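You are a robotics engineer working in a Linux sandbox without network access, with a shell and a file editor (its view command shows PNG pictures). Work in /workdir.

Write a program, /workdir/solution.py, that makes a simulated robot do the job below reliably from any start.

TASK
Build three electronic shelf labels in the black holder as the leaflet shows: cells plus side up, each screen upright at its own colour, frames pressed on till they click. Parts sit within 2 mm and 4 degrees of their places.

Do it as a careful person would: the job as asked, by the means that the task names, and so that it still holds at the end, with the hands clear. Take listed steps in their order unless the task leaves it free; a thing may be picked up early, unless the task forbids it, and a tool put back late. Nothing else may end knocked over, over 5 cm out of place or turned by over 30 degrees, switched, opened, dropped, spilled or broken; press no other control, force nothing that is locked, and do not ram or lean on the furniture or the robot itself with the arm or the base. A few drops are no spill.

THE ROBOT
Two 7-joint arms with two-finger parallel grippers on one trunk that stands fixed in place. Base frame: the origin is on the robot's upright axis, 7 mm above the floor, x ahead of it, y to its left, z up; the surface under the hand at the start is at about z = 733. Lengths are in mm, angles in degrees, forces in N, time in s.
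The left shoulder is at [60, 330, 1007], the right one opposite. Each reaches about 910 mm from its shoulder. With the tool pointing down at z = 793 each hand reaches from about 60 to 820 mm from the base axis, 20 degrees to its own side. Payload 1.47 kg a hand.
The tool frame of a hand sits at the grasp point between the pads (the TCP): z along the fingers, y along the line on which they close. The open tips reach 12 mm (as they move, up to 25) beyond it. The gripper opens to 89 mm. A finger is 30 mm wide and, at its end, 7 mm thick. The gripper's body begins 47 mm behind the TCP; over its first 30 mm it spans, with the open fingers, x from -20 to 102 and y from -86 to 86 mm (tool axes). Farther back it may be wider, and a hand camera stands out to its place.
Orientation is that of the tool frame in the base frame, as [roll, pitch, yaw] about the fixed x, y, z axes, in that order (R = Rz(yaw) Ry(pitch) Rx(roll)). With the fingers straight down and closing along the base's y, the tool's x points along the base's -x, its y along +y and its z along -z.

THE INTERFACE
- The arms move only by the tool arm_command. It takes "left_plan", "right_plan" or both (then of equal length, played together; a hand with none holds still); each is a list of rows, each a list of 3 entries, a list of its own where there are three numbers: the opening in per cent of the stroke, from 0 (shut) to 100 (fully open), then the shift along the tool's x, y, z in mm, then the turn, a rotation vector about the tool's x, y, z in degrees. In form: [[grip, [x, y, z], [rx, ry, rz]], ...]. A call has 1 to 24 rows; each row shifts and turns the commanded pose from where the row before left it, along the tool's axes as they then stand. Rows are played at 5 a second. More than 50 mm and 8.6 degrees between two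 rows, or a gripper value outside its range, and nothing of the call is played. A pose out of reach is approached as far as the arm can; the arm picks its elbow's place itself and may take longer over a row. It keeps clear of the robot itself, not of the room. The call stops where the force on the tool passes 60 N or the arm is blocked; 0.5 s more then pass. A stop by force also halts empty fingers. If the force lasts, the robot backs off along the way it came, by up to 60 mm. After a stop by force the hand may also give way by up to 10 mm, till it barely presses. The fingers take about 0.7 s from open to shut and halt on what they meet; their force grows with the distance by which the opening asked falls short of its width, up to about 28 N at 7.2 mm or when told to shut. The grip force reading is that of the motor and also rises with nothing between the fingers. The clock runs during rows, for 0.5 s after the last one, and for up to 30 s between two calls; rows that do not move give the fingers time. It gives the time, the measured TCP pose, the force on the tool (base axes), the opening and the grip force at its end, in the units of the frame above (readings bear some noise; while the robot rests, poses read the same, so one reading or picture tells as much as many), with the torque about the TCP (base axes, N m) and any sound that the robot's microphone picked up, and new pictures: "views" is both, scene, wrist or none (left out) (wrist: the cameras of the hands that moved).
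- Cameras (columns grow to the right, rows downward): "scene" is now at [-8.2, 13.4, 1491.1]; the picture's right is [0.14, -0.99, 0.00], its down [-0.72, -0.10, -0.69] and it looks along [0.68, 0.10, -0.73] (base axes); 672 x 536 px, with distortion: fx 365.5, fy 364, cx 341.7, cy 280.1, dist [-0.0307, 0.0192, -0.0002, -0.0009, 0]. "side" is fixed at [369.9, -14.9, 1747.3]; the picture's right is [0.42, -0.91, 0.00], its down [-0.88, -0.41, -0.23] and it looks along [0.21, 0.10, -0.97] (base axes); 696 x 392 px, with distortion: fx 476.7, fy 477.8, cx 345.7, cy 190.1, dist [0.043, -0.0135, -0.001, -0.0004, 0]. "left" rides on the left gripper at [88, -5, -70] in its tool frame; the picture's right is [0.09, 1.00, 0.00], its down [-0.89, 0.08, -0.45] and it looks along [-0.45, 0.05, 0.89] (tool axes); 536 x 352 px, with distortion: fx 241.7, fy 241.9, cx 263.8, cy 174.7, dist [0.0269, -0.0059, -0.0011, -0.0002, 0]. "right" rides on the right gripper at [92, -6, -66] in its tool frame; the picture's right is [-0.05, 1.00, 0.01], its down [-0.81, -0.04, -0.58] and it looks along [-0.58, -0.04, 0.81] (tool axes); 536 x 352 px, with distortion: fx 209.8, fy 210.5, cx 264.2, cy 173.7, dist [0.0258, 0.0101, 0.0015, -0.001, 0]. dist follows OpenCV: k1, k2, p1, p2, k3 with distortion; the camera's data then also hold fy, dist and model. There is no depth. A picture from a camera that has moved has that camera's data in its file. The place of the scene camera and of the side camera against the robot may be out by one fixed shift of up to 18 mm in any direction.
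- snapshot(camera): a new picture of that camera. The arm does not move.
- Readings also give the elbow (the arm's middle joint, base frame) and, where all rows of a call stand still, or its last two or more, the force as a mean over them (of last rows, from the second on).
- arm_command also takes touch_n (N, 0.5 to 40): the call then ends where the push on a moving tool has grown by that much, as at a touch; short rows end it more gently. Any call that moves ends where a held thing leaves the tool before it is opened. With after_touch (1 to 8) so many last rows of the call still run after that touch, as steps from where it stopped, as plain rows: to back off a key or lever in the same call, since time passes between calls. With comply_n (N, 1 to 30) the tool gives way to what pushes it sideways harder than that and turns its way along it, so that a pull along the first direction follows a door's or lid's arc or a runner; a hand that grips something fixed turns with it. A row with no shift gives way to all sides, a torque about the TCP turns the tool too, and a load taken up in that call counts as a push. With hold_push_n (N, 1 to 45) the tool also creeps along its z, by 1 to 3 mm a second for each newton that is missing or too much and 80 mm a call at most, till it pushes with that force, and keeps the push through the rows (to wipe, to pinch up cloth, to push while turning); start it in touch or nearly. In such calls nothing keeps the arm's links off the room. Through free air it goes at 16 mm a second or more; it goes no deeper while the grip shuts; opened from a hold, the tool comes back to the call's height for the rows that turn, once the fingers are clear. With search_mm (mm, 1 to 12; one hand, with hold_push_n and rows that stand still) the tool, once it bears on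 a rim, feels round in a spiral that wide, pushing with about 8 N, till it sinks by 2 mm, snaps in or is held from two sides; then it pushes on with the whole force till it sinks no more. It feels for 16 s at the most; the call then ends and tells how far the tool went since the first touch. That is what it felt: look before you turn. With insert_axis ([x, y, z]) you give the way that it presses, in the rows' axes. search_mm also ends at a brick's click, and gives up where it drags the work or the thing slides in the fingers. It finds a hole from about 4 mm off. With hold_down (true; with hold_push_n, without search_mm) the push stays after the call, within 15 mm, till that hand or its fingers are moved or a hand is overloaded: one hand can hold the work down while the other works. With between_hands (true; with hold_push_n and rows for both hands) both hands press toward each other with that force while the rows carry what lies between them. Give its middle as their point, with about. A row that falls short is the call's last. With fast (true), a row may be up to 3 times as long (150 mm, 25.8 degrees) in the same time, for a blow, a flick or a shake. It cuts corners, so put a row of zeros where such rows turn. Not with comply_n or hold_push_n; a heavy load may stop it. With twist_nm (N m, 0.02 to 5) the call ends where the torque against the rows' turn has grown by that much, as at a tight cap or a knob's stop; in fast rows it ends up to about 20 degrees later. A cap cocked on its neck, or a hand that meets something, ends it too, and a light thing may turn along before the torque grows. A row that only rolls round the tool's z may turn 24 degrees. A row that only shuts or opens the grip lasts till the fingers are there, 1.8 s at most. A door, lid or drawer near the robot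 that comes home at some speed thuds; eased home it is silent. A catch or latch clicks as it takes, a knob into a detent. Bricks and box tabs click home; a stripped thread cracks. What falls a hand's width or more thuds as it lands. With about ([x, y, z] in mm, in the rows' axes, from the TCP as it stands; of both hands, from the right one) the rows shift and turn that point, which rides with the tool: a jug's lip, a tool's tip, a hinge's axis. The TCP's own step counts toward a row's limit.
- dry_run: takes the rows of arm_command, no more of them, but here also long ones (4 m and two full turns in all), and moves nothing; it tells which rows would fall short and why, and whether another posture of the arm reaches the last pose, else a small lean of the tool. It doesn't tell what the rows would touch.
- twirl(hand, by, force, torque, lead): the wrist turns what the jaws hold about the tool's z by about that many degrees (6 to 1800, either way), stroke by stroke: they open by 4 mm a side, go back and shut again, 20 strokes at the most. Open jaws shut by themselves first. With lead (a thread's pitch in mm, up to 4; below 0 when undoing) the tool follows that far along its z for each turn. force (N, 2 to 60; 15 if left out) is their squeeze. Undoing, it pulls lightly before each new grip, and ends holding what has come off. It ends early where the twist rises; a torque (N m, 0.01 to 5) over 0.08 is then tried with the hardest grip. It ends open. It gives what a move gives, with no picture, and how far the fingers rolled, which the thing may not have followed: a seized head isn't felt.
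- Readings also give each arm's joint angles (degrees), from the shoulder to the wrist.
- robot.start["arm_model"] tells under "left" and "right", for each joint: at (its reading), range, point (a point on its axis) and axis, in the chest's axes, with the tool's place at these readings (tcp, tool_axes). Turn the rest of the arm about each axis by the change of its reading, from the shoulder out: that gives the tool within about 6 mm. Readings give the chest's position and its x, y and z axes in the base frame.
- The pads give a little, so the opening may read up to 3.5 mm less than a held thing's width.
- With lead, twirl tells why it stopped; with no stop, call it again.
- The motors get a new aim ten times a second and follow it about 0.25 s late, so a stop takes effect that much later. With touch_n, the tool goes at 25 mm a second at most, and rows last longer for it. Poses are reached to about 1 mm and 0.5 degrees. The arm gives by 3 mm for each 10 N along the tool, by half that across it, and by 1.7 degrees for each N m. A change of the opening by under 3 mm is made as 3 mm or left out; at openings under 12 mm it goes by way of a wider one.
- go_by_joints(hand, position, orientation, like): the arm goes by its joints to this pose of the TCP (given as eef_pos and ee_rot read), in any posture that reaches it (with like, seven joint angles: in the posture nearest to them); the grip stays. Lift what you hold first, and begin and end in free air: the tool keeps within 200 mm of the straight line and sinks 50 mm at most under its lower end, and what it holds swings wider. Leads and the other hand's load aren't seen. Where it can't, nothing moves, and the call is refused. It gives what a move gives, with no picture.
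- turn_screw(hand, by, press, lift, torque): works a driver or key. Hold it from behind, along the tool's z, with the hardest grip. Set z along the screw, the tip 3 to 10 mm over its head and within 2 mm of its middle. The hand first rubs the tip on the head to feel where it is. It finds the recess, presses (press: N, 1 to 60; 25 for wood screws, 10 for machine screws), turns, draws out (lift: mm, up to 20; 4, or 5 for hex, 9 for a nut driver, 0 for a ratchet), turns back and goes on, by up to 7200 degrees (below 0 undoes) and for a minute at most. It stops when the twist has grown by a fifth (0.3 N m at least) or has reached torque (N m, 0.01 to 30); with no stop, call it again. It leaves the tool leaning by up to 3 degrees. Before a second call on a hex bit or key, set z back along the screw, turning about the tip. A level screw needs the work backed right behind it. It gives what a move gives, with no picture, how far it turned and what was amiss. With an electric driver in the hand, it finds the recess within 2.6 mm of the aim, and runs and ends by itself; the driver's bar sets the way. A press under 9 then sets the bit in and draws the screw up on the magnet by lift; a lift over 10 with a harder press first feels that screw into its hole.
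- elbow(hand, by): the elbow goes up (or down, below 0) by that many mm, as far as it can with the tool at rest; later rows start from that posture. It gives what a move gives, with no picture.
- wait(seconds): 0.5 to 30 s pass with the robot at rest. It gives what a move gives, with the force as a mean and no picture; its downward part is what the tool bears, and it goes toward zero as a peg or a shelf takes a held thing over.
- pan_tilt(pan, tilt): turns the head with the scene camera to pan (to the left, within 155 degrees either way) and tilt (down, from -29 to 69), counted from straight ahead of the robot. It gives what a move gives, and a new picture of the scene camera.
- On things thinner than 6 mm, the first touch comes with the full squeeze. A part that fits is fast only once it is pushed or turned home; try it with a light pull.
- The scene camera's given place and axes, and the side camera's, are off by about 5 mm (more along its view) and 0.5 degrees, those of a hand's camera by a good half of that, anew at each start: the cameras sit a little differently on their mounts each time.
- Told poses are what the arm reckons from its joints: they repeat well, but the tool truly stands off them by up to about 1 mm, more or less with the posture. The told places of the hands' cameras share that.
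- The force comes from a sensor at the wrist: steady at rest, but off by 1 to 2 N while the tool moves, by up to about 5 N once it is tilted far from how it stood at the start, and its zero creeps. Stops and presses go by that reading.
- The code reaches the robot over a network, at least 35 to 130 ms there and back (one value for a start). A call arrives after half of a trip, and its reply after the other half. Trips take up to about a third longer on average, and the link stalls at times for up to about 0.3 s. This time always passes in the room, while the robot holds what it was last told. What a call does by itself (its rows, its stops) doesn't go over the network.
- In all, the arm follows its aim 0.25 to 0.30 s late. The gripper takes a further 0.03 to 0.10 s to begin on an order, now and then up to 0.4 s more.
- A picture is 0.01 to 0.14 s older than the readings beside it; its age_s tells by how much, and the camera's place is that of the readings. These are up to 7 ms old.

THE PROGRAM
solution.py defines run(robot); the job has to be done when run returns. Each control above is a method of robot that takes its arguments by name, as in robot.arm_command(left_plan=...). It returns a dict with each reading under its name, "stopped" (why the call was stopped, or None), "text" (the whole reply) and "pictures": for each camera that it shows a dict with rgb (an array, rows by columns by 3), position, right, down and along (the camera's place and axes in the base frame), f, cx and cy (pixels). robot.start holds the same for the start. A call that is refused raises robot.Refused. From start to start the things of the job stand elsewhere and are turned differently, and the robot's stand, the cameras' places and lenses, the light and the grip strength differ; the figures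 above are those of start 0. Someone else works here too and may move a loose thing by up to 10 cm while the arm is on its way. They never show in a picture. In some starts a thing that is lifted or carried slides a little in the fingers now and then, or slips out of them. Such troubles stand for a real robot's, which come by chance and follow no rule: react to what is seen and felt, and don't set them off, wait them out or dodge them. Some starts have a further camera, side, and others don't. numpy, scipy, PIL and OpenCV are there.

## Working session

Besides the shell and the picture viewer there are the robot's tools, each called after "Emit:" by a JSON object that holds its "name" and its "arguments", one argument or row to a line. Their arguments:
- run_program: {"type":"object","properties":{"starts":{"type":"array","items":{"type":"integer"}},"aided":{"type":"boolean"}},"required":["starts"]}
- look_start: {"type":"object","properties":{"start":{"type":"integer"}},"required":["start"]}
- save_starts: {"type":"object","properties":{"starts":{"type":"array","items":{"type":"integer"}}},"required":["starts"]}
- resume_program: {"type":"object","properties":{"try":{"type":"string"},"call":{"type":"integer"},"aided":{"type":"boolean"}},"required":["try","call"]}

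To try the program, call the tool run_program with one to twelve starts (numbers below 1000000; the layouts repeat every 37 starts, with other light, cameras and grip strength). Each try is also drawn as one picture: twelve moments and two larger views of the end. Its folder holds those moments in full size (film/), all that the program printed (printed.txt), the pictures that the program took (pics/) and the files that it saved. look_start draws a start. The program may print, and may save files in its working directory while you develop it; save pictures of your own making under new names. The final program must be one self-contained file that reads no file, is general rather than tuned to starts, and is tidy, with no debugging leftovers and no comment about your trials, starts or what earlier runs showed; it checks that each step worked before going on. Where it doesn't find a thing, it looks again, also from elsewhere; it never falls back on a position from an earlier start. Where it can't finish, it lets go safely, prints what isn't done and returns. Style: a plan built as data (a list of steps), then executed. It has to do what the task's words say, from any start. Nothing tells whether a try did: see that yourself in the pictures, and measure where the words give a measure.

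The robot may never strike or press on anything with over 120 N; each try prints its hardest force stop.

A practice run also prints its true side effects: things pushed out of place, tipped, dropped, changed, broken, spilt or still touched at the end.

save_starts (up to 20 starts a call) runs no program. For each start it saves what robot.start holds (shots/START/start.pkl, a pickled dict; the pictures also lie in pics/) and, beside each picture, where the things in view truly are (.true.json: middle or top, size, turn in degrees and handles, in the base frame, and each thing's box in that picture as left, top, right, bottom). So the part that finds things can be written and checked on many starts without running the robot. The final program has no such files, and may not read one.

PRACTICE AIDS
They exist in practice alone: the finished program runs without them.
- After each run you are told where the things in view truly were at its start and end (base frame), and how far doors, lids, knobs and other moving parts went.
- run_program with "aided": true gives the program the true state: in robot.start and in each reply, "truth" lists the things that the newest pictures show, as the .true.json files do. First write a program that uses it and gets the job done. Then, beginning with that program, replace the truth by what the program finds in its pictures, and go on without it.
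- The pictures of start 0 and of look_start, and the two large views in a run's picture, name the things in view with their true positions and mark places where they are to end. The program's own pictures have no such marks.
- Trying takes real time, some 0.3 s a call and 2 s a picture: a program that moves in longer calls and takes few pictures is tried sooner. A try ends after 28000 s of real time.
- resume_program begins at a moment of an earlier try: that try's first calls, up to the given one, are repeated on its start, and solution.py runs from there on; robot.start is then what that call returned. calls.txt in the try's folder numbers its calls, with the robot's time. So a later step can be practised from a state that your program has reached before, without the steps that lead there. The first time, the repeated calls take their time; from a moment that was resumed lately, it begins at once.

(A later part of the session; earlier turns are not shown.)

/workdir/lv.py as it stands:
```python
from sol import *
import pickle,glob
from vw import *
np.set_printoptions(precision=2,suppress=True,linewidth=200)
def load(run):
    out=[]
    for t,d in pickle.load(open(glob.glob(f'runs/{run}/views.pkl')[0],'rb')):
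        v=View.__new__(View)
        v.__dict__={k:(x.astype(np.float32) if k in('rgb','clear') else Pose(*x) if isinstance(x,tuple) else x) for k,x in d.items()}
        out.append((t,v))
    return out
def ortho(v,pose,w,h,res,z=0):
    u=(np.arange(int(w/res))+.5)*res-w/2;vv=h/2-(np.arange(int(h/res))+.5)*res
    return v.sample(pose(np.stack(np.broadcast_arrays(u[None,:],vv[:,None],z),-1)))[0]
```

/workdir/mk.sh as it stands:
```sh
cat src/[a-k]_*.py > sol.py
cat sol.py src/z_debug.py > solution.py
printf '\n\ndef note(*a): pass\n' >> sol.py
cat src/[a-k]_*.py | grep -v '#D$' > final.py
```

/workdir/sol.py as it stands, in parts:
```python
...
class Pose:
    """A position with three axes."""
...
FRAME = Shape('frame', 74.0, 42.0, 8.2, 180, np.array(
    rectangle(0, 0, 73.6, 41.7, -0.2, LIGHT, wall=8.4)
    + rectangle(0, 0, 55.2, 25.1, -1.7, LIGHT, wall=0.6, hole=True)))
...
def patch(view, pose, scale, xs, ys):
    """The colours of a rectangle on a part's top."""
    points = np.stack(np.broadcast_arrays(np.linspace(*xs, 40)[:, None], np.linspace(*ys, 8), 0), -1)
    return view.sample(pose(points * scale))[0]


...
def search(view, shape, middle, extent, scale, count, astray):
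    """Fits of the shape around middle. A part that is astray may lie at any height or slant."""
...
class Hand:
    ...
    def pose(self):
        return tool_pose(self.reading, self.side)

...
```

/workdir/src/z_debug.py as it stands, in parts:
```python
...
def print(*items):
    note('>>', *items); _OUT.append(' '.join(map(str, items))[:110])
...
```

```bash
cd /workdir && cat src/f_bench.py src/h_plan.py src/z_debug.py
```

```text
# ---------------------------------------------------------------- what lies where

Seat = namedtuple('Seat', 'kind bay pocket')
Part = namedtuple('Part', 'pose colour quality')
LAYERS = ('shell', 'cell', 'screen', 'frame')
SHAPES = {shape.name: shape for shape in (SHELL, CELL, DISC, SCREEN, FRAME)}
SEATS = [Seat(kind, bay, pocket) for kind in LAYERS for bay in BAYS for pocket in ((-1, 1) if kind == 'cell' else (0,))]
SEAT_HEIGHT = {'shell': 8.4, 'cell': 8.1, 'screen': 13.6, 'frame': 17.2}
RIM_HEIGHT = 12.0
STAND_HEIGHT = 12.0
HEIGHTS = (-3.0, 4.5, STAND_HEIGHT, 19.0)
LIKELY, SURE = 0.58, 0.67


class Bench:
    """The holder, the loose parts and the hands that have been measured against the holder."""

    def __init__(self, robot):
        self.hands = [Hand(robot, side) for side in ('left', 'right')]
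        self.ready = []
        self.holder, self.scale = None, 1.0
        self.colours = {}
        self.surveys = 0
        self.loose = {kind: [] for kind in SHAPES}
        self.filled = set()
        self.free_spots = []
        self.mirages = []

    @property
    def table_height(self):
        return self.holder.at[2] - HOLDER.height * self.scale

    def seat_pose(self, seat, holder=None):
        place = np.array([seat.bay * BAY_PITCH + seat.pocket * POCKET_OFFSET, 0, SEAT_HEIGHT[seat.kind]])
        return (holder or self.holder) @ Pose(place * self.scale)

    def built_in(self, shape):
        return [self.seat_pose(seat).at for seat in self.filled if seat.kind == shape.name]

    def colour_for(self, seat):
        return self.colours[seat.bay] if seat.kind == 'screen' else None

    def on_holder(self, point):
        x, y, _ = self.holder.inverse()(point) / self.scale
        return abs(x) < HOLDER.length / 2 and abs(y) < HOLDER.width / 2

    def on_stand(self, point):
        return point[2] > self.holder.at[2] + STAND_HEIGHT - 4.5 and not self.on_holder(point)

    def clear_hands(self, but=None):
        for hand in self.hands:
            if hand is not but and not hand.resting:
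                hand.retire()

    def find_holder(self):
        """Look down from place after place until the holder shows, and from a second viewpoint too."""
        left, right = self.hands
        for x, (hand, y) in product((640, 500, 740), ((right, -130), (right, -450), (left, 150), (left, 480))):
            sightings = []
            while len(sightings) < 2:
                hand.move(hand.lens_at(np.array([x, y, hand.shoulder[2] + 125]), 0))
                view = hand.look()
                found = search_holder(view, view.camera.at - 385 * UP)
                if found is None or found.support < 0.55:
                    break
                sightings.append((view.told, found))
                y += np.copysign(110, found.pose.at[1] - y)
            if len(sightings) == 2 and apart(sightings[0][1].pose.at, found.pose.at) < 30:
                _, self.holder, self.scale = solve_mount(sightings, None)
                self.colours = strip_colours(view, found.pose, found.scale)
                note('holder', self.holder.at, self.holder.yaw, self.scale, [s.support for _, s in sightings], self.colours)  #D
                return
            hand.retire()
        raise Setback('the holder is not to be seen')

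    def calibrate(self, side):
        """Measure a hand's camera mount, the holder and the parts' scale: by views from all round and one touch."""
        hand = next(hand for hand in self.hands if hand.side == side)
        ahead = self.holder.yaw + 90
        touches = [nip_at(self.holder((bay * BAY_PITCH * self.scale, -5, 0)), ahead, lean, 30)
                   for lean, bay in product((USUAL_LEAN, 30, 40), (0, -1, 1))]
        touch = min(touches, key=lambda pose: round(min(strain(hand, pose), 99)))
        if np.isinf(strain(hand, touch)):
            return
        hand.set_opening(STROKE)
        sightings = []
        for place, swing, lean in (((0, -60, 340), 0, 30), ((-110, -40, 240), 0, 30), ((110, -40, 240), 0, 30),
                                   ((30, -60, 200), 45, 30), ((-30, -60, 200), -45, 30), ((0, 10, 170), 0, 15)):
            hand.move(hand.lens_at(self.holder(place), ahead + swing, lean))
            view = hand.look()
            found = fit(view, HOLDER, self.holder, self.scale, (8, 8, 8, 0, 2, 3), 9)
            if found.quality > 0.8:
                sightings.append((view.told, found))
        if len(sightings) < 4:
            raise Setback('the holder does not show clearly')
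        _, holder, _ = solve_mount(sightings, None)
        touch = touch.shifted(holder.at - self.holder.at)
        hand.set_opening(30)
        hand.move(touch.shifted(40 * UP), touch.shifted(14 * UP))
        if hand.feel_down(touch.shifted(-10 * UP), 2) < 1.5:
            raise Setback('the holder is not to be felt')
        hand.mount, holder, scale = solve_mount(sightings, hand.pose(nip(30))[2] + 0.2)
        note('cal', side, len(sightings), 'touch', hand.pose.at[2] - touch.at[2], hand.mount, holder.at, holder.yaw, scale * 100)  #D
        hand.holder = holder
        self.ready.append(hand)
        share = 1 / len(self.ready)
        self.holder = self.holder.blended(holder, share)
        self.scale += share * (scale - self.scale)

    def view_over(self, point, height, hand=None):
        """A picture from this height over the holder's plate, straight above the point, and the hand that took it."""
        hand = hand or min(self.ready, key=lambda hand: apart(hand.shoulder, point))
        self.clear_hands(but=hand)
        goal = hand.lens_at(np.append(point[:2], self.holder.at[2] + height), self.holder.yaw + 90, 25)
        way = [hand.overhead(hand.aim), hand.overhead(goal)] if apart(hand.aim.at, goal.at) > 120 else []
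        hand.asked_opening = STROKE
        hand.move(*way, goal)
        return hand.look(), hand

    def survey(self, *kinds):
        """Look over the whole work place for parts of these kinds, from other viewpoints each time."""
        if not self.ready:
            raise Setback('neither hand reaches the holder')
        shift = 45 * toward(-110 * self.surveys) * (self.surveys > 0)
        self.surveys += 1
        views = [self.view_over(self.holder(shift + (x, y, 0)), 320)[0]
                 for x, y in ((-190, 0), (-170, -190), (0, -170), (170, -190), (190, 0))]
        self.clear_hands()
        for kind in kinds:
            self.loose[kind] = []
            usual = STAND_HEIGHT if kind in ('cell', 'screen') else 0
            for view in views:
                self.take_stock(view, SHAPES[kind], view.camera.at, 290, (usual,) if self.surveys == 1 else HEIGHTS)
            note(kind, 'seen', [(*p.pose.at[:2].round(), p.colour or '', round(p.quality, 2)) for p in self.loose[kind]])  #D

    def take_stock(self, view, shape, middle, extent, heights=HEIGHTS):
        """Remember the parts of this shape that a view shows around middle, other than those built in."""
        seated = [view.project(at) for at in self.built_in(shape)]
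        for height in heights:
            level = np.append(middle[:2], self.holder.at[2] + height)
            for pose, _, quality, _ in search(view, shape, level, extent, self.scale, 8 + len(seated), heights is HEIGHTS):
                suspect = self.on_holder(pose.at) or any(apart(pose.at, at) < 15 for at in self.mirages)
                built_in = any(apart(view.project(pose.at), pixel) * view.pixel_size(pose.at) < 0.18 * shape.length for pixel in seated)
                if quality > (SURE if suspect else LIKELY) and not built_in:
                    self.remember(shape, Part(pose, colour_of(view, shape, pose, self.scale), quality))

    def remember(self, shape, part):
        """Add a part to the known ones; of two sightings in one place the clearer one counts."""
        kept = []
        for known in sorted(self.loose[shape.name] + [part], key=lambda known: -known.quality):
            if all(apart(known.pose.at, other.pose.at) > 0.8 * shape.width for other in kept):
                kept.append(known)
        self.loose[shape.name] = kept

    def forget(self, shape, point):
        self.loose[shape.name] = [part for part in self.loose[shape.name] if apart(part.pose.at, point) > 8]


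# ---------------------------------------------------------------- the plan

Step = namedtuple('Step', 'name action arguments')
PLAN = [
    Step('move the hands aside', Builder.clear_hands, ()),
    Step('find the holder', Builder.find_holder, ()),
    Step('measure the left hand against the holder', Builder.calibrate, ('left',)),
    Step('measure the right hand against the holder', Builder.calibrate, ('right',)),
    Step('look over the parts', Builder.survey, LAYERS),
    *(Step(f'fit a {seat.kind} in label {seat.bay + 2}', Builder.build_in, (seat,)) for seat in SEATS),
    *(Step(f'press frame {seat.bay + 2} home', Builder.press_home, (seat,)) for seat in SEATS if seat.kind == 'frame'),
]
TIDY_UP = [Step('free the fingers', Builder.recover, ()), PLAN[0]]
ATTEMPTS = 12


def attempt(robot, builder, step):
    try:
        step.action(builder, *step.arguments)
    except (Setback, robot.Refused) as trouble:
        print(f'{step.name}: {trouble}')
        return False
    return True


def run(robot):
    builder = Builder(robot)
    for number, step in enumerate(PLAN):
        for _ in range(ATTEMPTS):
            note(step.name, max(hand.reading['time_s'] for hand in builder.hands))  #D
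            done = attempt(robot, builder, step)
            for chore in TIDY_UP:
                attempt(robot, builder, chore)
            if done:
                break
        else:
            print('Not done:', '; '.join(later.name for later in PLAN[number:]))
            return
    print('All three labels are built and their frames have clicked.')


# ---- development overlay
import pickle, sys, builtins, traceback
np.set_printoptions(precision=2, suppress=True, linewidth=250, legacy='1.25')
_LOG, _VIEWS, _OUT = open('log.txt', 'w'), [], []
def note(*items):
    builtins.print(*['%.2f' % i if isinstance(i, float) else i for i in items], file=_LOG, flush=True)
def print(*items):
    note('>>', *items); _OUT.append(' '.join(map(str, items))[:110])
def _ctx(hand):
    c={'side':hand.side,'holder':hand.holder,'opening':hand.opening};f=sys._getframe(2)
    while f:
        L=f.f_locals
        if isinstance(L.get('seat'),Seat): c.setdefault('seat',tuple(L['seat']))
        if isinstance(L.get('leg'),Leg) and 'grip' not in c: c.update(grip=L['leg'].grip,start=L['leg'].start,end=L['leg'].end)
        if isinstance(L.get('self'),Bench):
            c['scale']=L['self'].scale
            if L['self'].held: c['grip']=L['self'].held.grip
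        f=f.f_back
    return c
_look = Hand.look
def _logged_look(self):
    view = _look(self)
    note('  [view %d]' % len(_VIEWS), sys._getframe(1).f_code.co_name, self.reading['time_s'])
    view.ctx={k:(x.at.tolist(),x.axes.tolist()) if isinstance(x,Pose) else x for k,x in _ctx(self).items()}
    _VIEWS.append((sys._getframe(1).f_code.co_name, {k: (x.astype(np.uint8) if k in ('rgb', 'clear') else (x.at, x.axes) if isinstance(x, Pose) else x) for k, x in view.__dict__.items()}))
    return view
Hand.look = _logged_look
_check = Builder.check
def _logged_check(self, view, seat, hand):
    r = _check(self, view, seat, hand)
    if 'truth' in hand.robot.start and sys._getframe(1).f_code.co_name != 'x':
        T = hand.robot.snapshot(camera=hand.side).get('truth') or []
        c = self.seat_pose(Seat('shell', seat.bay, 0))
        note('     T', *['%s%s t%s' % (t['name'].split()[-1][:2], (self.holder.inverse()(t['centre']) - (seat.bay * BAY_PITCH * self.scale, 0, 0)).round(1), t.get('tilt')) for t in T if 'centre' in t and apart(t['centre'], c.at) < 25 and t['name'].split()[-1] in SHAPES])
    return r
Builder.check = _logged_check
_run = run
def run(robot):
    try:
        _run(robot)
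    except Exception:
        note(traceback.format_exc()); _OUT.append('CRASH ' + traceback.format_exc()[-300:])
    finally:
        pickle.dump(_VIEWS, open('views.pkl', 'wb'))
        builtins.print('\n'.join(_OUT[-8:]))
```

```bash
cd /workdir && sed -n 1,270p src/g_job.py
```

```text
# ---------------------------------------------------------------- handling

CARRY_HEIGHT = 28.0
HOVER = 10.0
CLOSE_LOOK = 160.0
FINGER_PLAY = 11.0


class Handler(Bench):
    """Picks parts up, watches them in the fingers and sets them down."""

    def __init__(self, robot):
        super().__init__(robot)
        self.held, self.held_part = None, None
        self.balks, self.jaw_heading = 0, 0.0

    def carried(self, tool, width):
        """The tool pose raised so that its load clears the other parts."""
        return tool.shifted(max(self.holder.at[2] + CARRY_HEIGHT - tool(nip(width))[2], 12) * UP)

    def lookout(self, tool, width):
        return stand_off(self.carried(tool, width), 0)

    def over_rim(self, hand, tool, width, gap):
        """The tool pose raised or lowered so that the finger tips are just above the shells' rims."""
        return tool.shifted((hand.holder.at[2] + RIM_HEIGHT * self.scale + gap - tool(nip(width))[2]) * UP)

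    def astray(self, pose):
        return self.on_holder(pose.at) or pose.tilt > 5

    def lies_flat(self, shape, pose):
        """Whether this is a thin part with no room for the finger tips under it."""
        return shape.height < 6 and not self.on_stand(pose.at)

    def feasible(self, leg):
        take, put = leg.start @ leg.grip, leg.end @ leg.grip
        first, second = self.lookout(take, leg.width), self.lookout(put, leg.width)
        note('  leg', leg.hand.side, 'cost', leg.cost, 'lean', 180 - leg.grip.tilt, 'twist', leg.hand.twist(take), leg.start.at, leg.end.at)  #D
        return leg.hand.can_follow([leg.hand.overhead(first), first, take, self.carried(take, leg.width), second, put])

    def shows(self, view, shape, pose, colour):
        return looks_right(view, shape, pose, self.scale) and colour_of(view, shape, pose, self.scale) == colour

    def look_around(self, point, hand, *shapes):
        view, _ = self.view_over(point, CLOSE_LOOK + 50, hand)
        for shape in shapes:
            self.take_stock(view, shape, point, 150)

    def approach(self, part, leg):
        """Come close over the part, looking from afar and from near; give its pose. If it has gone, look around for it."""
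        hand, shape = leg.hand, leg.shape
        lookout = self.lookout(leg.start @ leg.grip, leg.width)
        hand.asked_opening = min(leg.width + FINGER_PLAY, STROKE)
        hand.move(hand.overhead(lookout), lookout)
        view = hand.look()
        far = locate(view, shape, leg.start, self.scale)
        note('  confirm', far.quality, leg.start.inverse()(far.pose.at), 'h', far.pose.at[2] - self.holder.at[2], far.pose.tilt)  #D
        built_in = any(np.linalg.norm(at - far.pose.at) < 4 for at in self.built_in(shape))
        if far.quality > SURE and self.shows(view, shape, far.pose, part.colour) and not built_in:
            pose = far.pose if shape.period else Pose(far.pose.at, leg.start.axes)
            hand.move(self.carried(pose @ leg.grip, leg.width))
            hand.try_move((pose @ leg.grip).shifted(12 * UP), step=4, touch_n=4)
            view = hand.look()
            near = fit(view, shape, far.pose, self.scale, (1, 1, 0.3, 0, 0, 1), 2)
            if near.quality < 0.5:
                near = locate(view, shape, far.pose, self.scale)
            note('  near', near.quality, far.pose.inverse()(near.pose.at))  #D
            if near.quality > 0.5 and apart(near.pose.at, pose.at) < 4:
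                self.forget(shape, part.pose.at)
                return pose.shifted((near.pose.at - pose.at) / 2)
        self.forget(shape, part.pose.at)
        self.mirages.append(part.pose.at)
        self.take_stock(view, shape, part.pose.at, 130)
        return None

    def pick(self, part, leg):
        """Take the part up. False if it lies otherwise than was thought; what was seen is then remembered."""
        hand, shape = leg.hand, leg.shape
        pose = self.approach(part, leg)
        if pose is None:
            return False
        if not self.grasp(leg, pose):
            self.balks, self.jaw_heading = self.balks + 1, pose.yaw + 68
            if self.balks % 2 and not shape.period and self.lies_flat(shape, pose):
                pose = self.dislodge(leg, pose)
            self.remember(shape, part._replace(pose=pose, quality=LIKELY))
            hand.move(self.carried(hand.aim, leg.width), step=8)
            self.look_around(pose.at, hand, shape)
            raise Setback('the fingers did not catch the part')
        self.balks = 0
        self.held, self.held_part = leg._replace(start=pose, grip=pose.inverse() @ hand.pose), part
        if shape.period == 180 and not self.astray(pose):
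            self.free_spots.append(pose.at[:2])
        hand.move(hand.aim.shifted(6 * UP), self.carried(pose.levelled() @ leg.grip, leg.width), step=6)
        return True

    def grasp(self, leg, pose):
        """Lower the open fingers round the part, as far as they can go, and shut them; True if they hold it."""
        hand, take, normal = leg.hand, pose @ leg.grip, pose.axes[:, 2]
        flat = self.lies_flat(leg.shape, pose)
        if hand.try_move(take.shifted(10 * normal), take.shifted(-4 * flat * normal), step=1 if flat else 2, touch_n=3):
            hand.settle(take, 0.6)
        elif pose.inverse()(hand.pose(nip(leg.width)))[2] > -3:
            note('  met', pose.inverse()(hand.pose(nip(leg.width)))[2])  #D
            return False
        hand.set_opening(0)
        note('  grip', hand.opening - leg.width, hand.force, 'depth', pose.at[2] - hand.pose(nip(leg.width))[2])  #D
        caught = abs(hand.opening - leg.width) < 2.5
        if not caught:
            hand.set_opening(leg.width + FINGER_PLAY)
        return caught

    def dislodge(self, leg, pose):
        """Draw a cell that is hemmed in toward the open table, or to the middle of the shell it lies in; give its new pose."""
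        hand, axes = leg.hand, leg.hand.aim.axes
        hand.move(self.carried(hand.aim, leg.width), self.lookout(hand.aim, leg.width))
        shift = 22 * toward(open_ways(hand.look(), pose.at, self.scale)[self.balks // 2 % 6])
        for bay in BAYS:
            shell = self.seat_pose(Seat('shell', bay, 0), hand.holder)
            if (abs(shell.inverse()(pose.at)[:2]) < (SHELL.length / 2, SHELL.width / 2)).all():
                shift = (shell.at - pose.at) * (1, 1, 0)
        self.jaw_heading = self.holder.yaw if self.on_holder(pose.at) else heading_of(shift)
        note('  DISLODGE', shift)  #D
        tool = Pose(pose.at - axes @ nip(0), axes)
        hand.set_opening(0)
        hand.move(self.carried(tool, 0))
        hand.feel_down(tool.shifted(-4 * UP), 2)
        hand.draw(shift)
        return pose.shifted(shift)

    def still_held(self):
        return abs(self.held.hand.opening - self.held.width) < 3

    def measure_grip(self, view, trust):
        """Measure how the part sits in the fingers now; True if it has slid. trust: the weight of a small change."""
        leg = self.held
        if not self.still_held():
            raise Setback('the part has slipped out of the fingers')
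        expected = view.tool @ leg.grip.inverse()
        tips = (0, -8, 8) if leg.shape.period else (0,)
        freedom = (0.5, 0.8, 2.5, 5, 0.5, 0.5) if leg.shape.period else (0.5, 0.8, 2.5, 0, 0, 0)
        fits = [fit(view, leg.shape, expected @ Pose((0, 0, sag), turn((tip, 0, 0))), self.scale, freedom, 1.5)
                for sag, tip in product((0, -2.5, -5), tips)]
        changes = [expected.inverse() @ found.pose for found in fits]
        best = np.argmax([found.quality - abs(change.at) @ (0.02, 0.02, 0.005) - 0.003 * change.tilt
                          for found, change in zip(fits, changes)])
        note('  in hand', fits[best].quality, changes[best].at, turn_vector(changes[best].axes))  #D
        if fits[best].quality < 0.3:
            raise Setback('the part does not show in the fingers')
        clear = fits[best].quality > LIKELY
        slid = clear and (np.linalg.norm(changes[best].at) > 2.2 or changes[best].tilt > 5)
        pose = expected.blended(fits[best].pose, 1 if slid else trust * clear)
        self.held = leg._replace(grip=pose.inverse() @ view.tool)
        view.hide(corners(leg.shape, pose, self.scale))
        return slid

    def hover(self, pose):
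        """Bring the held part over this pose and measure it once more there, for it may have slid on the way."""
        hand = self.held.hand
        hand.move(self.carried(pose @ self.held.grip, self.held.width), step=25)
        for _ in range(3):
            hand.move((pose @ self.held.grip).shifted(self.hover_height() * UP), step=4, touch_n=4)
            if not self.measure_grip(hand.look(), 0.5):
                return

    def hover_height(self):
        return HOVER + 5 * (self.held.shape is CELL)

    def lower(self, pose):
        """Lower the hovering part till it rests; how far above the pose that is."""
        hand, put = self.held.hand, pose @ self.held.grip
        hand.settle(put.shifted(HOVER * UP), 0.35)
        gap = hand.feel_down(put.shifted(-4 * UP)) - 4
        note('  down', hand.pose.at - put.at, hand.force)  #D
        return gap

    def let_go(self):
        leg, self.held = self.held, None
        leg.hand.set_opening(leg.width + 7)
        leg.hand.move(self.carried(leg.hand.aim, leg.width), step=8)

    def set_aside(self, pose):
        """Set the held part down outside the holder."""
        leg = self.held
        put = pose @ leg.grip
        leg.hand.move(self.carried(leg.hand.aim, leg.width), self.carried(put, leg.width), step=25)
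        if leg.hand.try_move(put.shifted(HOVER * UP), step=3, touch_n=3):
            self.lower(pose)
        self.remember(leg.shape, self.held_part._replace(pose=pose, quality=1.0))
        self.let_go()

    def spots_for(self, shape):
        """The places on the table that parts have left free, at the height of this part's top."""
        taken = [part.pose.at for parts in self.loose.values() for part in parts if part.quality > SURE]
        return [np.append(spot, self.table_height + shape.height * self.scale) for spot in self.free_spots
                if all(apart(spot, at) > 45 for at in taken)]

    def recover(self):
        """After a setback: put back what is still held, or look for what has slipped out."""
        leg = self.held
        if leg and self.still_held():
            spots = self.spots_for(leg.shape) if self.astray(leg.start) else []
            spot = min(spots, key=lambda spot: apart(spot, leg.start.at), default=leg.start.at)
            try:
                self.set_aside(Pose(spot, spin(leg.start.yaw)))
            except Setback:
                if self.held and self.still_held():
                    leg.hand.feel_down(leg.hand.aim.shifted((self.table_height - leg.hand.aim.at[2]) * UP))
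        if self.held:
            place = (leg.hand.pose @ leg.grip.inverse()).at
            if not self.still_held():
                leg.hand.try_move(leg.hand.aim.shifted(10 * UP))
            self.let_go()
            self.look_around(place, leg.hand, leg.shape)
            note('  LOST at', place, [(*p.pose.at.round(), p.colour or '', round(p.quality, 2)) for p in self.loose[leg.shape.name]])  #D


# ---------------------------------------------------------------- building

TAMPING = {'cell': (15, 24, 34, 46), 'screen': (5, 10)}
GRIPPED_PRESS = (9, 16, 22, 28)
TOP_PRESS = (27, 36, 44, 50, 55)
NUDGES = ((0, 0), (0, 1), (0, -1), (1, 0), (-1, 0))


class Builder(Handler):
    """Takes parts to their seats and checks them there."""

    def __init__(self, robot):
        super().__init__(robot)
        self.clicked = set()

    def start_pose(self, shape, part):
        """A cell is taken with the hand pointing outward, which keeps the wrist over the cleared work place."""
        if shape.period:
            return part.pose
        return Pose(part.pose.at, spin(heading_of(part.pose.at - self.holder((0, -500, 0))) - 90))

    def choose_part(self, seat):
        """The loose part for this seat: first one astray on the holder, else so that the other seats are served well too."""
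        shape, colour = SHAPES[seat.kind], self.colour_for(seat)
        others = [self.seat_pose(other) for other in SEATS
                  if other.kind == seat.kind and other != seat and other not in self.filled and colour is None]

        def candidates():
            return [part for part in self.loose[seat.kind]
                    if part.colour == colour and all(apart(part.pose.at, other.at) > 3 for other in others)]

        if not candidates() and shape is CELL:
            self.seek_cell()
        elif not candidates():
            self.survey(seat.kind)
        parts = candidates()
        if not parts:
            raise Setback('no such part is to be seen')
        for part in parts:
            if self.on_holder(part.pose.at):
                return part
        costs = [[min([leg.cost for leg in legs(self.ready, shape, self.scale, self.start_pose(shape, part), end)]
                      + [2 * STOPOVER_COST]) + 200 * max(0.75 - part.quality, 0) * (1 if number else 2) for part in parts]
                 for number, end in enumerate([self.seat_pose(seat)] + others[:len(parts) - 1])]
        return parts[linear_sum_assignment(costs)[1][0]]

    def choose_leg(self, shape, part, end, direct=True):
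        """The cheapest carry that the arm can follow, to the end or to a stopover. A grasp that balked is varied."""
        start = self.start_pose(shape, part)
        across = shape.period and self.balks % 3 == 2
        if self.balks and not shape.period:
```

```bash
cd /workdir && sed -n 271,520p src/g_job.py
```

```text
            start = start.spun(wrap(self.jaw_heading - start.yaw, 180))
        lean = USUAL_LEAN + 6 * (self.balks > 0)
        choices = legs(self.ready, shape, self.scale, start, end, best_lean=lean)[:8] if direct and not across else []
        if len(choices) < 8 or choices[0].cost > 3:
            spots = self.spots_for(shape) + [start.at] * (not self.astray(start) and not across)
            sides = CROSSWISE if across else LENGTHWISE + CROSSWISE
            choices += stopover_legs(self.ready, shape, self.scale, start, end, spots, sides)[:8]
        for leg in filter(self.feasible, sorted(choices, key=lambda leg: leg.cost)):
            return leg
        self.balks, self.jaw_heading = self.balks + 1, start.yaw + 68
        self.mirages.append(start.at)
        self.forget(shape, part.pose.at)
        raise Setback('the part is out of reach')

    def seek_cell(self):
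        """Look for a missing cell. One that lies minus side up is taken to a free spot and turned over."""
        if not self.loose['disc']:
            self.survey('cell', 'disc')
        if self.loose['cell'] or not self.loose['disc']:
            return
        part = self.loose['disc'][0]
        self.clear_hands()
        upending = next(filter(self.feasible, upending_legs(self.ready, self.scale, self.spots_for(DISC))), None)
        if upending is None:
            raise Setback('there is no room to turn the cell over')
        leg = self.choose_leg(DISC, part, upending.start)
        if self.pick(part, leg):
            self.set_aside(leg.end)
            self.clear_hands()
            if apart(leg.end.at, upending.start.at) < 1 and self.pick(part._replace(pose=leg.end), upending):
                self.topple(upending)

    def topple(self, leg):
        """Stand the held cell on its rim and push it over with the shut fingers."""
        hand, ahead = leg.hand, leg.start.axes[:, 1]
        self.set_aside(leg.end)
        self.forget(DISC, leg.end.at)
        push = (leg.end @ leg.grip).shifted(15 * UP)
        hand.move(hand.aim.shifted(-50 * ahead))
        hand.set_opening(0)
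        hand.move(push.shifted(-50 * ahead), push, step=3, touch_n=4)
        hand.move(push.shifted(40 * UP))
        self.look_around(leg.end.at, hand, CELL, DISC)

    def measure_seat(self, view, seat, hand):
        """The seat as this view shows it; it goes by the shell where that can be seen."""
        found = fit(view, HOLDER, hand.holder, self.scale, (2, 2, 0.3, 0, 0, 0.5))
        holder = found.pose if found.quality > SURE else hand.holder
        pose = self.seat_pose(seat, holder)
        if seat.kind != 'shell':
            bay = self.seat_pose(Seat('shell', seat.bay, 0), holder)
            shell = fit(view, SHELL, bay, self.scale, (0.5, 0.5, 0.2, 0, 0, 0.7), 1.5)
            note('  holder', found.quality, self.seat_pose(seat, hand.holder).inverse()(pose.at), 'shell', shell.quality, bay.inverse()(shell.pose.at), shell.pose.yaw - bay.yaw)  #D
            if shell.quality > 0.4:
                pose = shell.pose @ bay.inverse() @ pose
        return pose

    def check(self, view, seat, hand):
        """How far off the middle of this seat its part lies. None if it is not there: the seat then counts as open."""
        shape = SHAPES[seat.kind]
        pose = self.seat_pose(seat, fit(view, HOLDER, hand.holder, self.scale, (2, 2, 0.3, 0, 0, 0.5)).pose)
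        if seat.kind in TAMPING:
            found, limit = fit(view, shape, pose, self.scale, (3, 3, 0.3, 0, 0, 3), 4), 4.0
        else:
            found, limit = locate(view, shape, pose, self.scale), 2.2
        off = pose.inverse() @ found.pose
        seated = (found.quality > LIKELY and self.shows(view, shape, found.pose, self.colour_for(seat))
                  and max(apart(off.at, STILL), abs(off.at[2]) - 0.5, off.tilt, abs(off.yaw) * (shape is not CELL)) < limit)
        note('  SEATED' if seated else '  NOT SEATED', seat.kind, found.quality, off.at, turn_vector(off.axes))  #D
        self.forget(shape, pose.at)
        if seated:
            self.filled.add(seat)
            return (found.pose.at - pose.at) * (1, 1, 0)
        self.filled.discard(seat)
        self.take_stock(view, shape, pose.at, 100)
        return None

    def inspect(self, seat, hand=None):
        """Whether the part sits in its seat: by sight, and for the inner parts by touch too."""
        view, hand = self.view_over(self.seat_pose(seat).at, CLOSE_LOOK, hand)
        off = self.check(view, seat, hand)
        if off is not None and seat.kind in TAMPING:
            self.doubt(seat)
            if self.tamp(seat, hand, off):
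                self.forget(SHAPES[seat.kind], self.seat_pose(seat).at)
                self.filled.add(seat)
        return seat in self.filled

    def doubt(self, *seats):
        """Count the parts in these seats as loose until they have been inspected again."""
        for seat in seats:
            self.filled.discard(seat)
            self.remember(SHAPES[seat.kind], Part(self.seat_pose(seat), self.colour_for(seat), 1.0))

    def tamp(self, seat, hand, off):
        """With the shut finger tips, draw a part over its seat and press it ever harder; True once it is felt to be down."""
        hand, tool = self.press_tool(seat, 0, product([hand] + self.ready, (30, 40, 20)))
        self.clear_hands(but=hand)
        hand.asked_opening = 0
        hand.move(tool.shifted(40 * UP), tool.shifted(9 * UP))
        gaps = [hand.feel_down(tool.shifted(-3 * UP), 2) - 3]
        if gaps[0] > 1 and np.linalg.norm(off) > 1.4:
            hand.draw(-off)
            note('  DRAW', off)  #D
        for force in TAMPING[seat.kind]:
            hand.press(force)
            hand.try_move(tool.shifted((gaps[-1] + 4) * UP))
            gaps.append(hand.feel_down(tool.shifted(-3 * UP), 2) - 3)
            if not 0.35 * (len(gaps) - 1) < gaps[-1] < 3.7:
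                break
        hand.try_move(tool.shifted(25 * UP))
        note('  TAMP', seat.kind, hand.side, 180 - tool.tilt, np.array(gaps))  #D
        return gaps[-1] < 1.1

    def beneath(self, seat):
        """The seats of the layer that this one rests on."""
        return [other for other in SEATS if other.bay == seat.bay and seat not in self.clicked
                and LAYERS.index(other.kind) == LAYERS.index(seat.kind) - 1]

    @contextmanager
    def listening(self, seat, hand):
        """Note it if the part in this seat clicks while the hand works on it."""
        clicks = hand.clicks
        try:
            yield
        finally:
            if hand.clicks > clicks and seat.kind == 'frame':
                self.clicked.add(seat)

    def place(self, seat):
        hand, shape, width, clicks = self.held.hand, self.held.shape, self.held.width, self.held.hand.clicks
        hand.move(self.lookout(self.held.end @ self.held.grip, width), step=25)
        view = hand.look()
        self.measure_grip(view, 0.7)
        if shape is not CELL and any(self.check(view, other, hand) is None for other in self.beneath(seat)):
            raise Setback('the part beneath has left its seat')
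        pose = self.measure_seat(view, seat, hand).spun(self.held.end.yaw - self.holder.yaw)
        self.hover(pose)
        if shape is CELL:
            put = self.over_rim(hand, pose @ self.held.grip, width, 0.8)
            hand.move(put, step=2, touch_n=4)
            hand.settle(put, 0.25)
        elif not any(self.lower(pose @ Pose((*nudge, 0))) < 4.2 for nudge in NUDGES):
            self.doubt(*self.beneath(seat))
            raise Setback('the part does not go down into its seat')
        elif shape is FRAME and seat not in self.clicked and hand.clicks == clicks and self.still_held():
            hand.bear_down(GRIPPED_PRESS, 2.0)
        self.let_go()

    def build_in(self, seat):
        """Bring a part to this seat, by way of stopovers if need be, and see it sit there."""
        for other in self.beneath(seat):
            self.build_in(other)
        end = self.seat_pose(seat)
        for _ in range(6):
            if seat in self.filled:
                return
            part = self.choose_part(seat)
            if apart(part.pose.at, end.at) < 4:
                if self.inspect(seat):
                    return
                part = self.choose_part(seat)
            self.clear_hands()
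            leg = self.choose_leg(SHAPES[seat.kind], part, end)
            if not self.pick(part, leg):
                continue
            if apart(leg.end.at, end.at) > 1:
                in_place = apart(leg.end.at, leg.start.at) < 1
                self.set_aside(Pose(self.held.start.at if in_place else leg.end.at, leg.end.axes))
                continue
            with self.listening(seat, leg.hand):
                self.place(seat)
            if self.inspect(seat, leg.hand):
                return
        raise Setback('the part is not in its seat')

    def press_tool(self, seat, opening, choices):
        """The first of these (hand, lean) choices that reaches the top of the seated part: the hand and its pose."""
        for hand, lean in choices:
            tool = nip_at(self.seat_pose(seat, hand.holder).at, hand.holder.yaw + 90, lean, opening)
            if np.isfinite(strain(hand, tool)) and hand.can_follow([tool.shifted(40 * UP), tool]):
                return hand, tool
        raise Setback('the part cannot be reached for pressing')

    def press_top(self, seat):
        """Press the frame ever harder, with a finger tip on each of its ends, till it clicks.

        The hand leans far, since a hard push along open fingers folds their tips.
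        """
        opening = (FRAME.length - 17) * self.scale
        self.clear_hands()
        hands = sorted(self.ready, key=lambda hand: apart(hand.shoulder, self.seat_pose(seat).at))
        hand, tool = self.press_tool(seat, opening, [(hand, lean) for lean in (62, 55, 48, 40) for hand in hands])
        note('  top', hand.side, opening, 180 - tool.tilt)  #D
        hand.asked_opening = opening
        hand.move(hand.overhead(tool), tool.shifted(15 * UP))
        for force in TOP_PRESS:
            with self.listening(seat, hand):
                hand.set_opening(opening)
                hand.settle(tool.shifted(7 * UP), 0.5)
                gap = hand.feel_down(tool.shifted(-3 * UP), 2) - 3
                note('  top gap', gap)  #D
                if gap < 3.5:
                    hand.press(force)
                hand.set_opening(opening + 22)
                hand.try_move(tool.shifted(12 * UP), step=6)
            if seat in self.clicked or gap >= 3.5:
                break
        self.clear_hands()

    def press_home(self, seat):
        """Have the frame click, and see that the label still sits in the holder. A frame that will not click is refitted."""
        self.build_in(seat)
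        if seat not in self.clicked:
            self.press_top(seat)
        if not self.inspect(seat):
            raise Setback('the frame has left its seat')
        if seat not in self.clicked:
            self.take_off(seat)
            raise Setback('the frame did not click')

    def take_off(self, seat):
        """Lay the frame aside, so that what lies beneath can be inspected. If it leaves the bay bare, it is fast after all."""
        self.doubt(seat)
        part = self.choose_part(seat)
        self.clear_hands()
        leg = self.choose_leg(FRAME, part, part.pose, direct=False)
        if not self.pick(part, leg):
            return
        leg.hand.move(stand_off(leg.hand.aim, 0), step=25)
        bay = self.seat_pose(seat._replace(kind='shell'), leg.hand.holder)
        if unevenness(patch(leg.hand.look(), bay, self.scale, (-20, 20), (-5, 10))) < 0.07:
            self.clicked.add(seat)
            self.held = self.held._replace(end=self.held.start)
            self.place(seat)
            self.doubt(seat)
        else:
            self.doubt(*self.beneath(seat))
            self.set_aside(leg.end)
```

```bash
cd /workdir && cat vw.py ed.py mkexp.py st.py; ls runs | tr '\n' ' ' | cut -c1-3000; nproc; cat t45.py | head -40
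```

```text
import cv2,numpy as np,pickle
def grid(ims,cols,path,scale=1.0,rgb=True):
    ims=[i if i.ndim==3 else np.dstack([i]*3) for i in ims]
    ims=[np.clip(i,0,255).astype(np.uint8) for i in ims]
    if scale!=1: ims=[cv2.resize(i,None,fx=scale,fy=scale,interpolation=cv2.INTER_CUBIC if scale>1 else cv2.INTER_AREA) for i in ims]
    h=max(i.shape[0] for i in ims);w=max(i.shape[1] for i in ims)
    rows=(len(ims)+cols-1)//cols
    G=np.zeros((rows*h,cols*w,3),np.uint8)
    for k,i in enumerate(ims): G[k//cols*h:k//cols*h+i.shape[0],k%cols*w:k%cols*w+i.shape[1]]=i
    cv2.imwrite(path,G[...,::-1] if rgb else G)
def txt(im,t,c=(255,255,0),s=0.4):
    im=np.ascontiguousarray(np.clip(im,0,255).astype(np.uint8)).copy()
    if im.ndim==2: im=np.dstack([im]*3)
    cv2.putText(im,t,(2,11),0,s,c,1,cv2.LINE_AA); return im
def sub(f,a,b,cnt=1):
    f='src/'+f;s=open(f).read(); assert a in s,(f,a); open(f,'w').write(s.replace(a,b,cnt))
def between(f,a,b,new):
    f='src/'+f;s=open(f).read(); i=s.index(a); j=s.index(b,i) if b else len(s); open(f,'w').write(s[:i]+new+s[j:])
"usage: mkexp.py RUN file.py : solution.py = program + state of RUN + experiment(builder)"
import sys,re,os,pickle,numpy as np
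run,f=sys.argv[1:3]
os.system('sh mk.sh')
log=open(f'runs/{run}/log.txt').read()
num=lambda t:[float(x) for x in t.split()]
cal={}
for m in re.finditer(r'^cal (\w+) \d+ touch \S+ \[(.*?)\] \[(.*?)\] (\S+) (\S+)',log,re.M):
    cal[m[1]]=(num(m[2]),num(m[3]),float(m[4]),float(m[5])/100)
src=open('solution.py').read()
src+=f'''
CAL={cal}
def restore(robot):
    st=robot.start
    st.setdefault('chest position',[0,0,1007.1]);st.setdefault('chest axes',np.eye(3).tolist())
    st['arm_model']={{s:{{'point':[[60,y,0]]}} for s,y in(('left',330),('right',-330))}}
    st['pictures']={{s:{{'position':tool_pose(st,s)((90,-5,-68))}} for s in('left','right')}}
    b=Builder(robot)
    for h in b.hands:
        if h.side in CAL: h.holder=Pose(CAL[h.side][1],spin(CAL[h.side][2]));h.mount=np.array(CAL[h.side][0]);b.ready.append(h)
    c=list(CAL.values())
    b.holder=Pose(np.mean([x[1] for x in c],0),spin(np.mean([x[2] for x in c])));b.scale=np.mean([x[3] for x in c])
    b.colours={{-1:'white',0:'yellow',1:'red'}}
    return b
'''+open(f).read()+'''
def _run(robot): experiment(restore(robot))
'''
open('solution.py','w').write(src)
"st.py PREFIX : compact per-run statistics"
import sys,re,glob,numpy as np
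for r in sorted(glob.glob(f'runs/{sys.argv[1]}*'),key=lambda r:int(r.split('start')[1])):
    L=open(r+'/log.txt').read();f=lambda p:re.findall(p,L,re.M);n=lambda t:[float(x) for x in t.split()]
    print(r[5:],'scale',f(r'^cal .* (\S+)$')[:1],'cells',' '.join('%.1f/%d'%(n(g)[-1],len(n(g))-1) for g in f(r'TAMP cell .*\[(.*)\]')),'| scr',' '.join('%.1f'%n(g)[-1] for g in f(r'TAMP screen .*\[(.*)\]')),
      '| top',' '.join('%.1f'%float(x) for x in f(r'top gap (\S+)')),'| snaps',len(f('! snap')),'surveys',len(f(' seen ')),'legs',len(f('  leg ')))
    step=''
    for l in L.split('\n'):
        if re.match('(fit|press) ',l): step=l.replace('fit a ','').replace(' in label ','').replace('press frame ','press').replace(' home','')
        m=re.match(r'  in hand (\S+) \[(.*?)\] \[(.*?)\]',l)
        if (m and (float(m[1])<.55 or np.linalg.norm(n(m[2]))>3 or abs(n(m[3])[0])>6)) or re.search(r'NOT SEATED|DRAW|LOST|^>> (?!All)|thud|Traceback|Error|confirm 0\.[0-6]|near 0\.[0-4]',l) or (l.startswith('    !') and 'changed' not in l and 'snap' not in l and not (step[:2]=='pr' and 'held thing' in l)): print('    ',step,re.sub(' +',' ',l)[:105])
003_start1 004_start0 005_start0 006_start0 007_start0 008_start1 008_start10 008_start14 008_start20 008_start30 008_start4 008_start5 008_start8 009_start1 010_start1 011_start5 012_start5 013_start5 014_start0 014_start42 014_start5 015_start42 016_start1 016_start4 016_start5 017_start1 018_start1 019_start1 020_start1 021_start4 022_start1 022_start13 022_start14 022_start21 022_start4 022_start8 023_start1 024_start1 025_start21 026_start21 027_start14 028_start13 028_start14 028_start2 028_start3 028_start6 028_start7 028_start8 028_start9 029_start7 030_start7 031_start7 032_start7 033_start2 033_start6 033_start7 033_start9 034_start7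 035_start7 036_start7 036_start9 037_start16 037_start21 037_start28 037_start33 037_start7 037_start9 038_start28 038_start48 038_start49 038_start52 038_start54 038_start55 038_start56 038_start60 038_start68 038_start69 039_start13 040_start54 041_start22 041_start24 041_start25 041_start26 041_start27 042_start22 042_start25 042_start29 042_start34 042_start35 043_start25 044_start100 044_start59 044_start61 044_start62 044_start63 044_start64 044_start66 044_start71 044_start72 044_start73 044_start87 044_start91 045_start62 
2
from lv import *
R={}
for run in [r[5:] for r in glob.glob('runs/038_*')+glob.glob('runs/04[23]_*')]:
    for t,v in load(run):
        c=v.ctx
        if t in('place','take_off') and c['seat'][0] in('frame','shell'):
            k=c['scale'];p=Pose(*c['holder'])@Pose((c['seat'][1]*BAY_PITCH*k,0,8.4*k));b=cues(patch(v,p,k,(-20,20),(-5,10)))[0]
            R.setdefault(c['seat'][0] if run[:3]!='043' else 'whole',[]).append((b+np.flip(b)).std()/2/b.mean())
for k in R: print(k,len(R[k]),np.percentile(R[k],[0,50,100]).round(3).tolist())
```

```bash
cd /workdir && sh mk.sh && cat lv.py && cat > t46.py <<'E'
from lv import *
import sol
lr=sol.looks_right
sol.looks_right=lambda *a:True
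rows=[]
for run in sorted(r[5:] for r in glob.glob('runs/044_*')):
    V=load(run)
    k=None
    for i,(t,v) in enumerate(V):
        c=v.ctx
        if not c.get('holder'): continue
        if not (t=='view_over' and 'seat' not in c or t=='approach' and c.get('seat',[0])[0] in('frame','shell') and i%2): continue
        H=Pose(*c['holder']);k=c['scale']
        mid=np.append(v.camera.at[:2],H.at[2])
        for f in search(v,FRAME,mid,290 if t=='view_over' else 130,k,8,False):
            if f.quality>0.58:
                P=[patch(v,f.pose,k,(-30,30),ys)[...,1] for ys in((-19,-15),(15,19))]
                top=np.percentile(v.rgb[...,1],99)
                rows.append((run[9:],i,t,round(f.quality,2),round(f.support,2),round(min(p.mean() for p in P)/top,2),round(min(np.percentile(p,90) for p in P)/top,2),round(max(p.mean() for p in P)/top,2),f.pose.at[:2].round().tolist()))
pickle.dump(rows,open('fr.pkl','wb'))
print(len(rows))
for r in sorted(rows,key=lambda r:-r[3]):
    if r[5]<0.78 and r[3]>0.66: print(*r)
E
timeout 560 python t46.py
```

```text
from sol import *
import pickle,glob
from vw import *
np.set_printoptions(precision=2,suppress=True,linewidth=200)
def load(run):
    out=[]
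    for t,d in pickle.load(open(glob.glob(f'runs/{run}/views.pkl')[0],'rb')):
        v=View.__new__(View)
        v.__dict__={k:(x.astype(np.float32) if k in('rgb','clear') else Pose(*x) if isinstance(x,tuple) else x) for k,x in d.items()}
        out.append((t,v))
    return out
def ortho(v,pose,w,h,res,z=0):
    u=(np.arange(int(w/res))+.5)*res-w/2;vv=h/2-(np.arange(int(h/res))+.5)*res
    return v.sample(pose(np.stack(np.broadcast_arrays(u[None,:],vv[:,None],z),-1)))[0]
228
64 89 approach 0.98 0.98 0.75 0.78 1.01 [475.0, -175.0]
71 91 approach 0.95 0.95 0.69 0.91 0.88 [451.0, -384.0]
71 103 approach 0.93 0.93 0.67 0.91 0.88 [450.0, -384.0]
71 97 approach 0.92 0.92 0.68 0.9 0.88 [451.0, -384.0]
71 109 approach 0.92 0.92 0.68 0.92 0.9 [450.0, -383.0]
71 115 approach 0.91 0.91 0.72 0.96 0.94 [450.0, -384.0]
87 29 approach 0.8 0.6 0.63 0.74 0.7 [542.0, -176.0]
64 19 approach 0.76 0.48 0.36 0.62 0.7 [379.0, -192.0]
91 87 approach 0.71 0.71 0.77 0.85 0.97 [448.0, -90.0]
```

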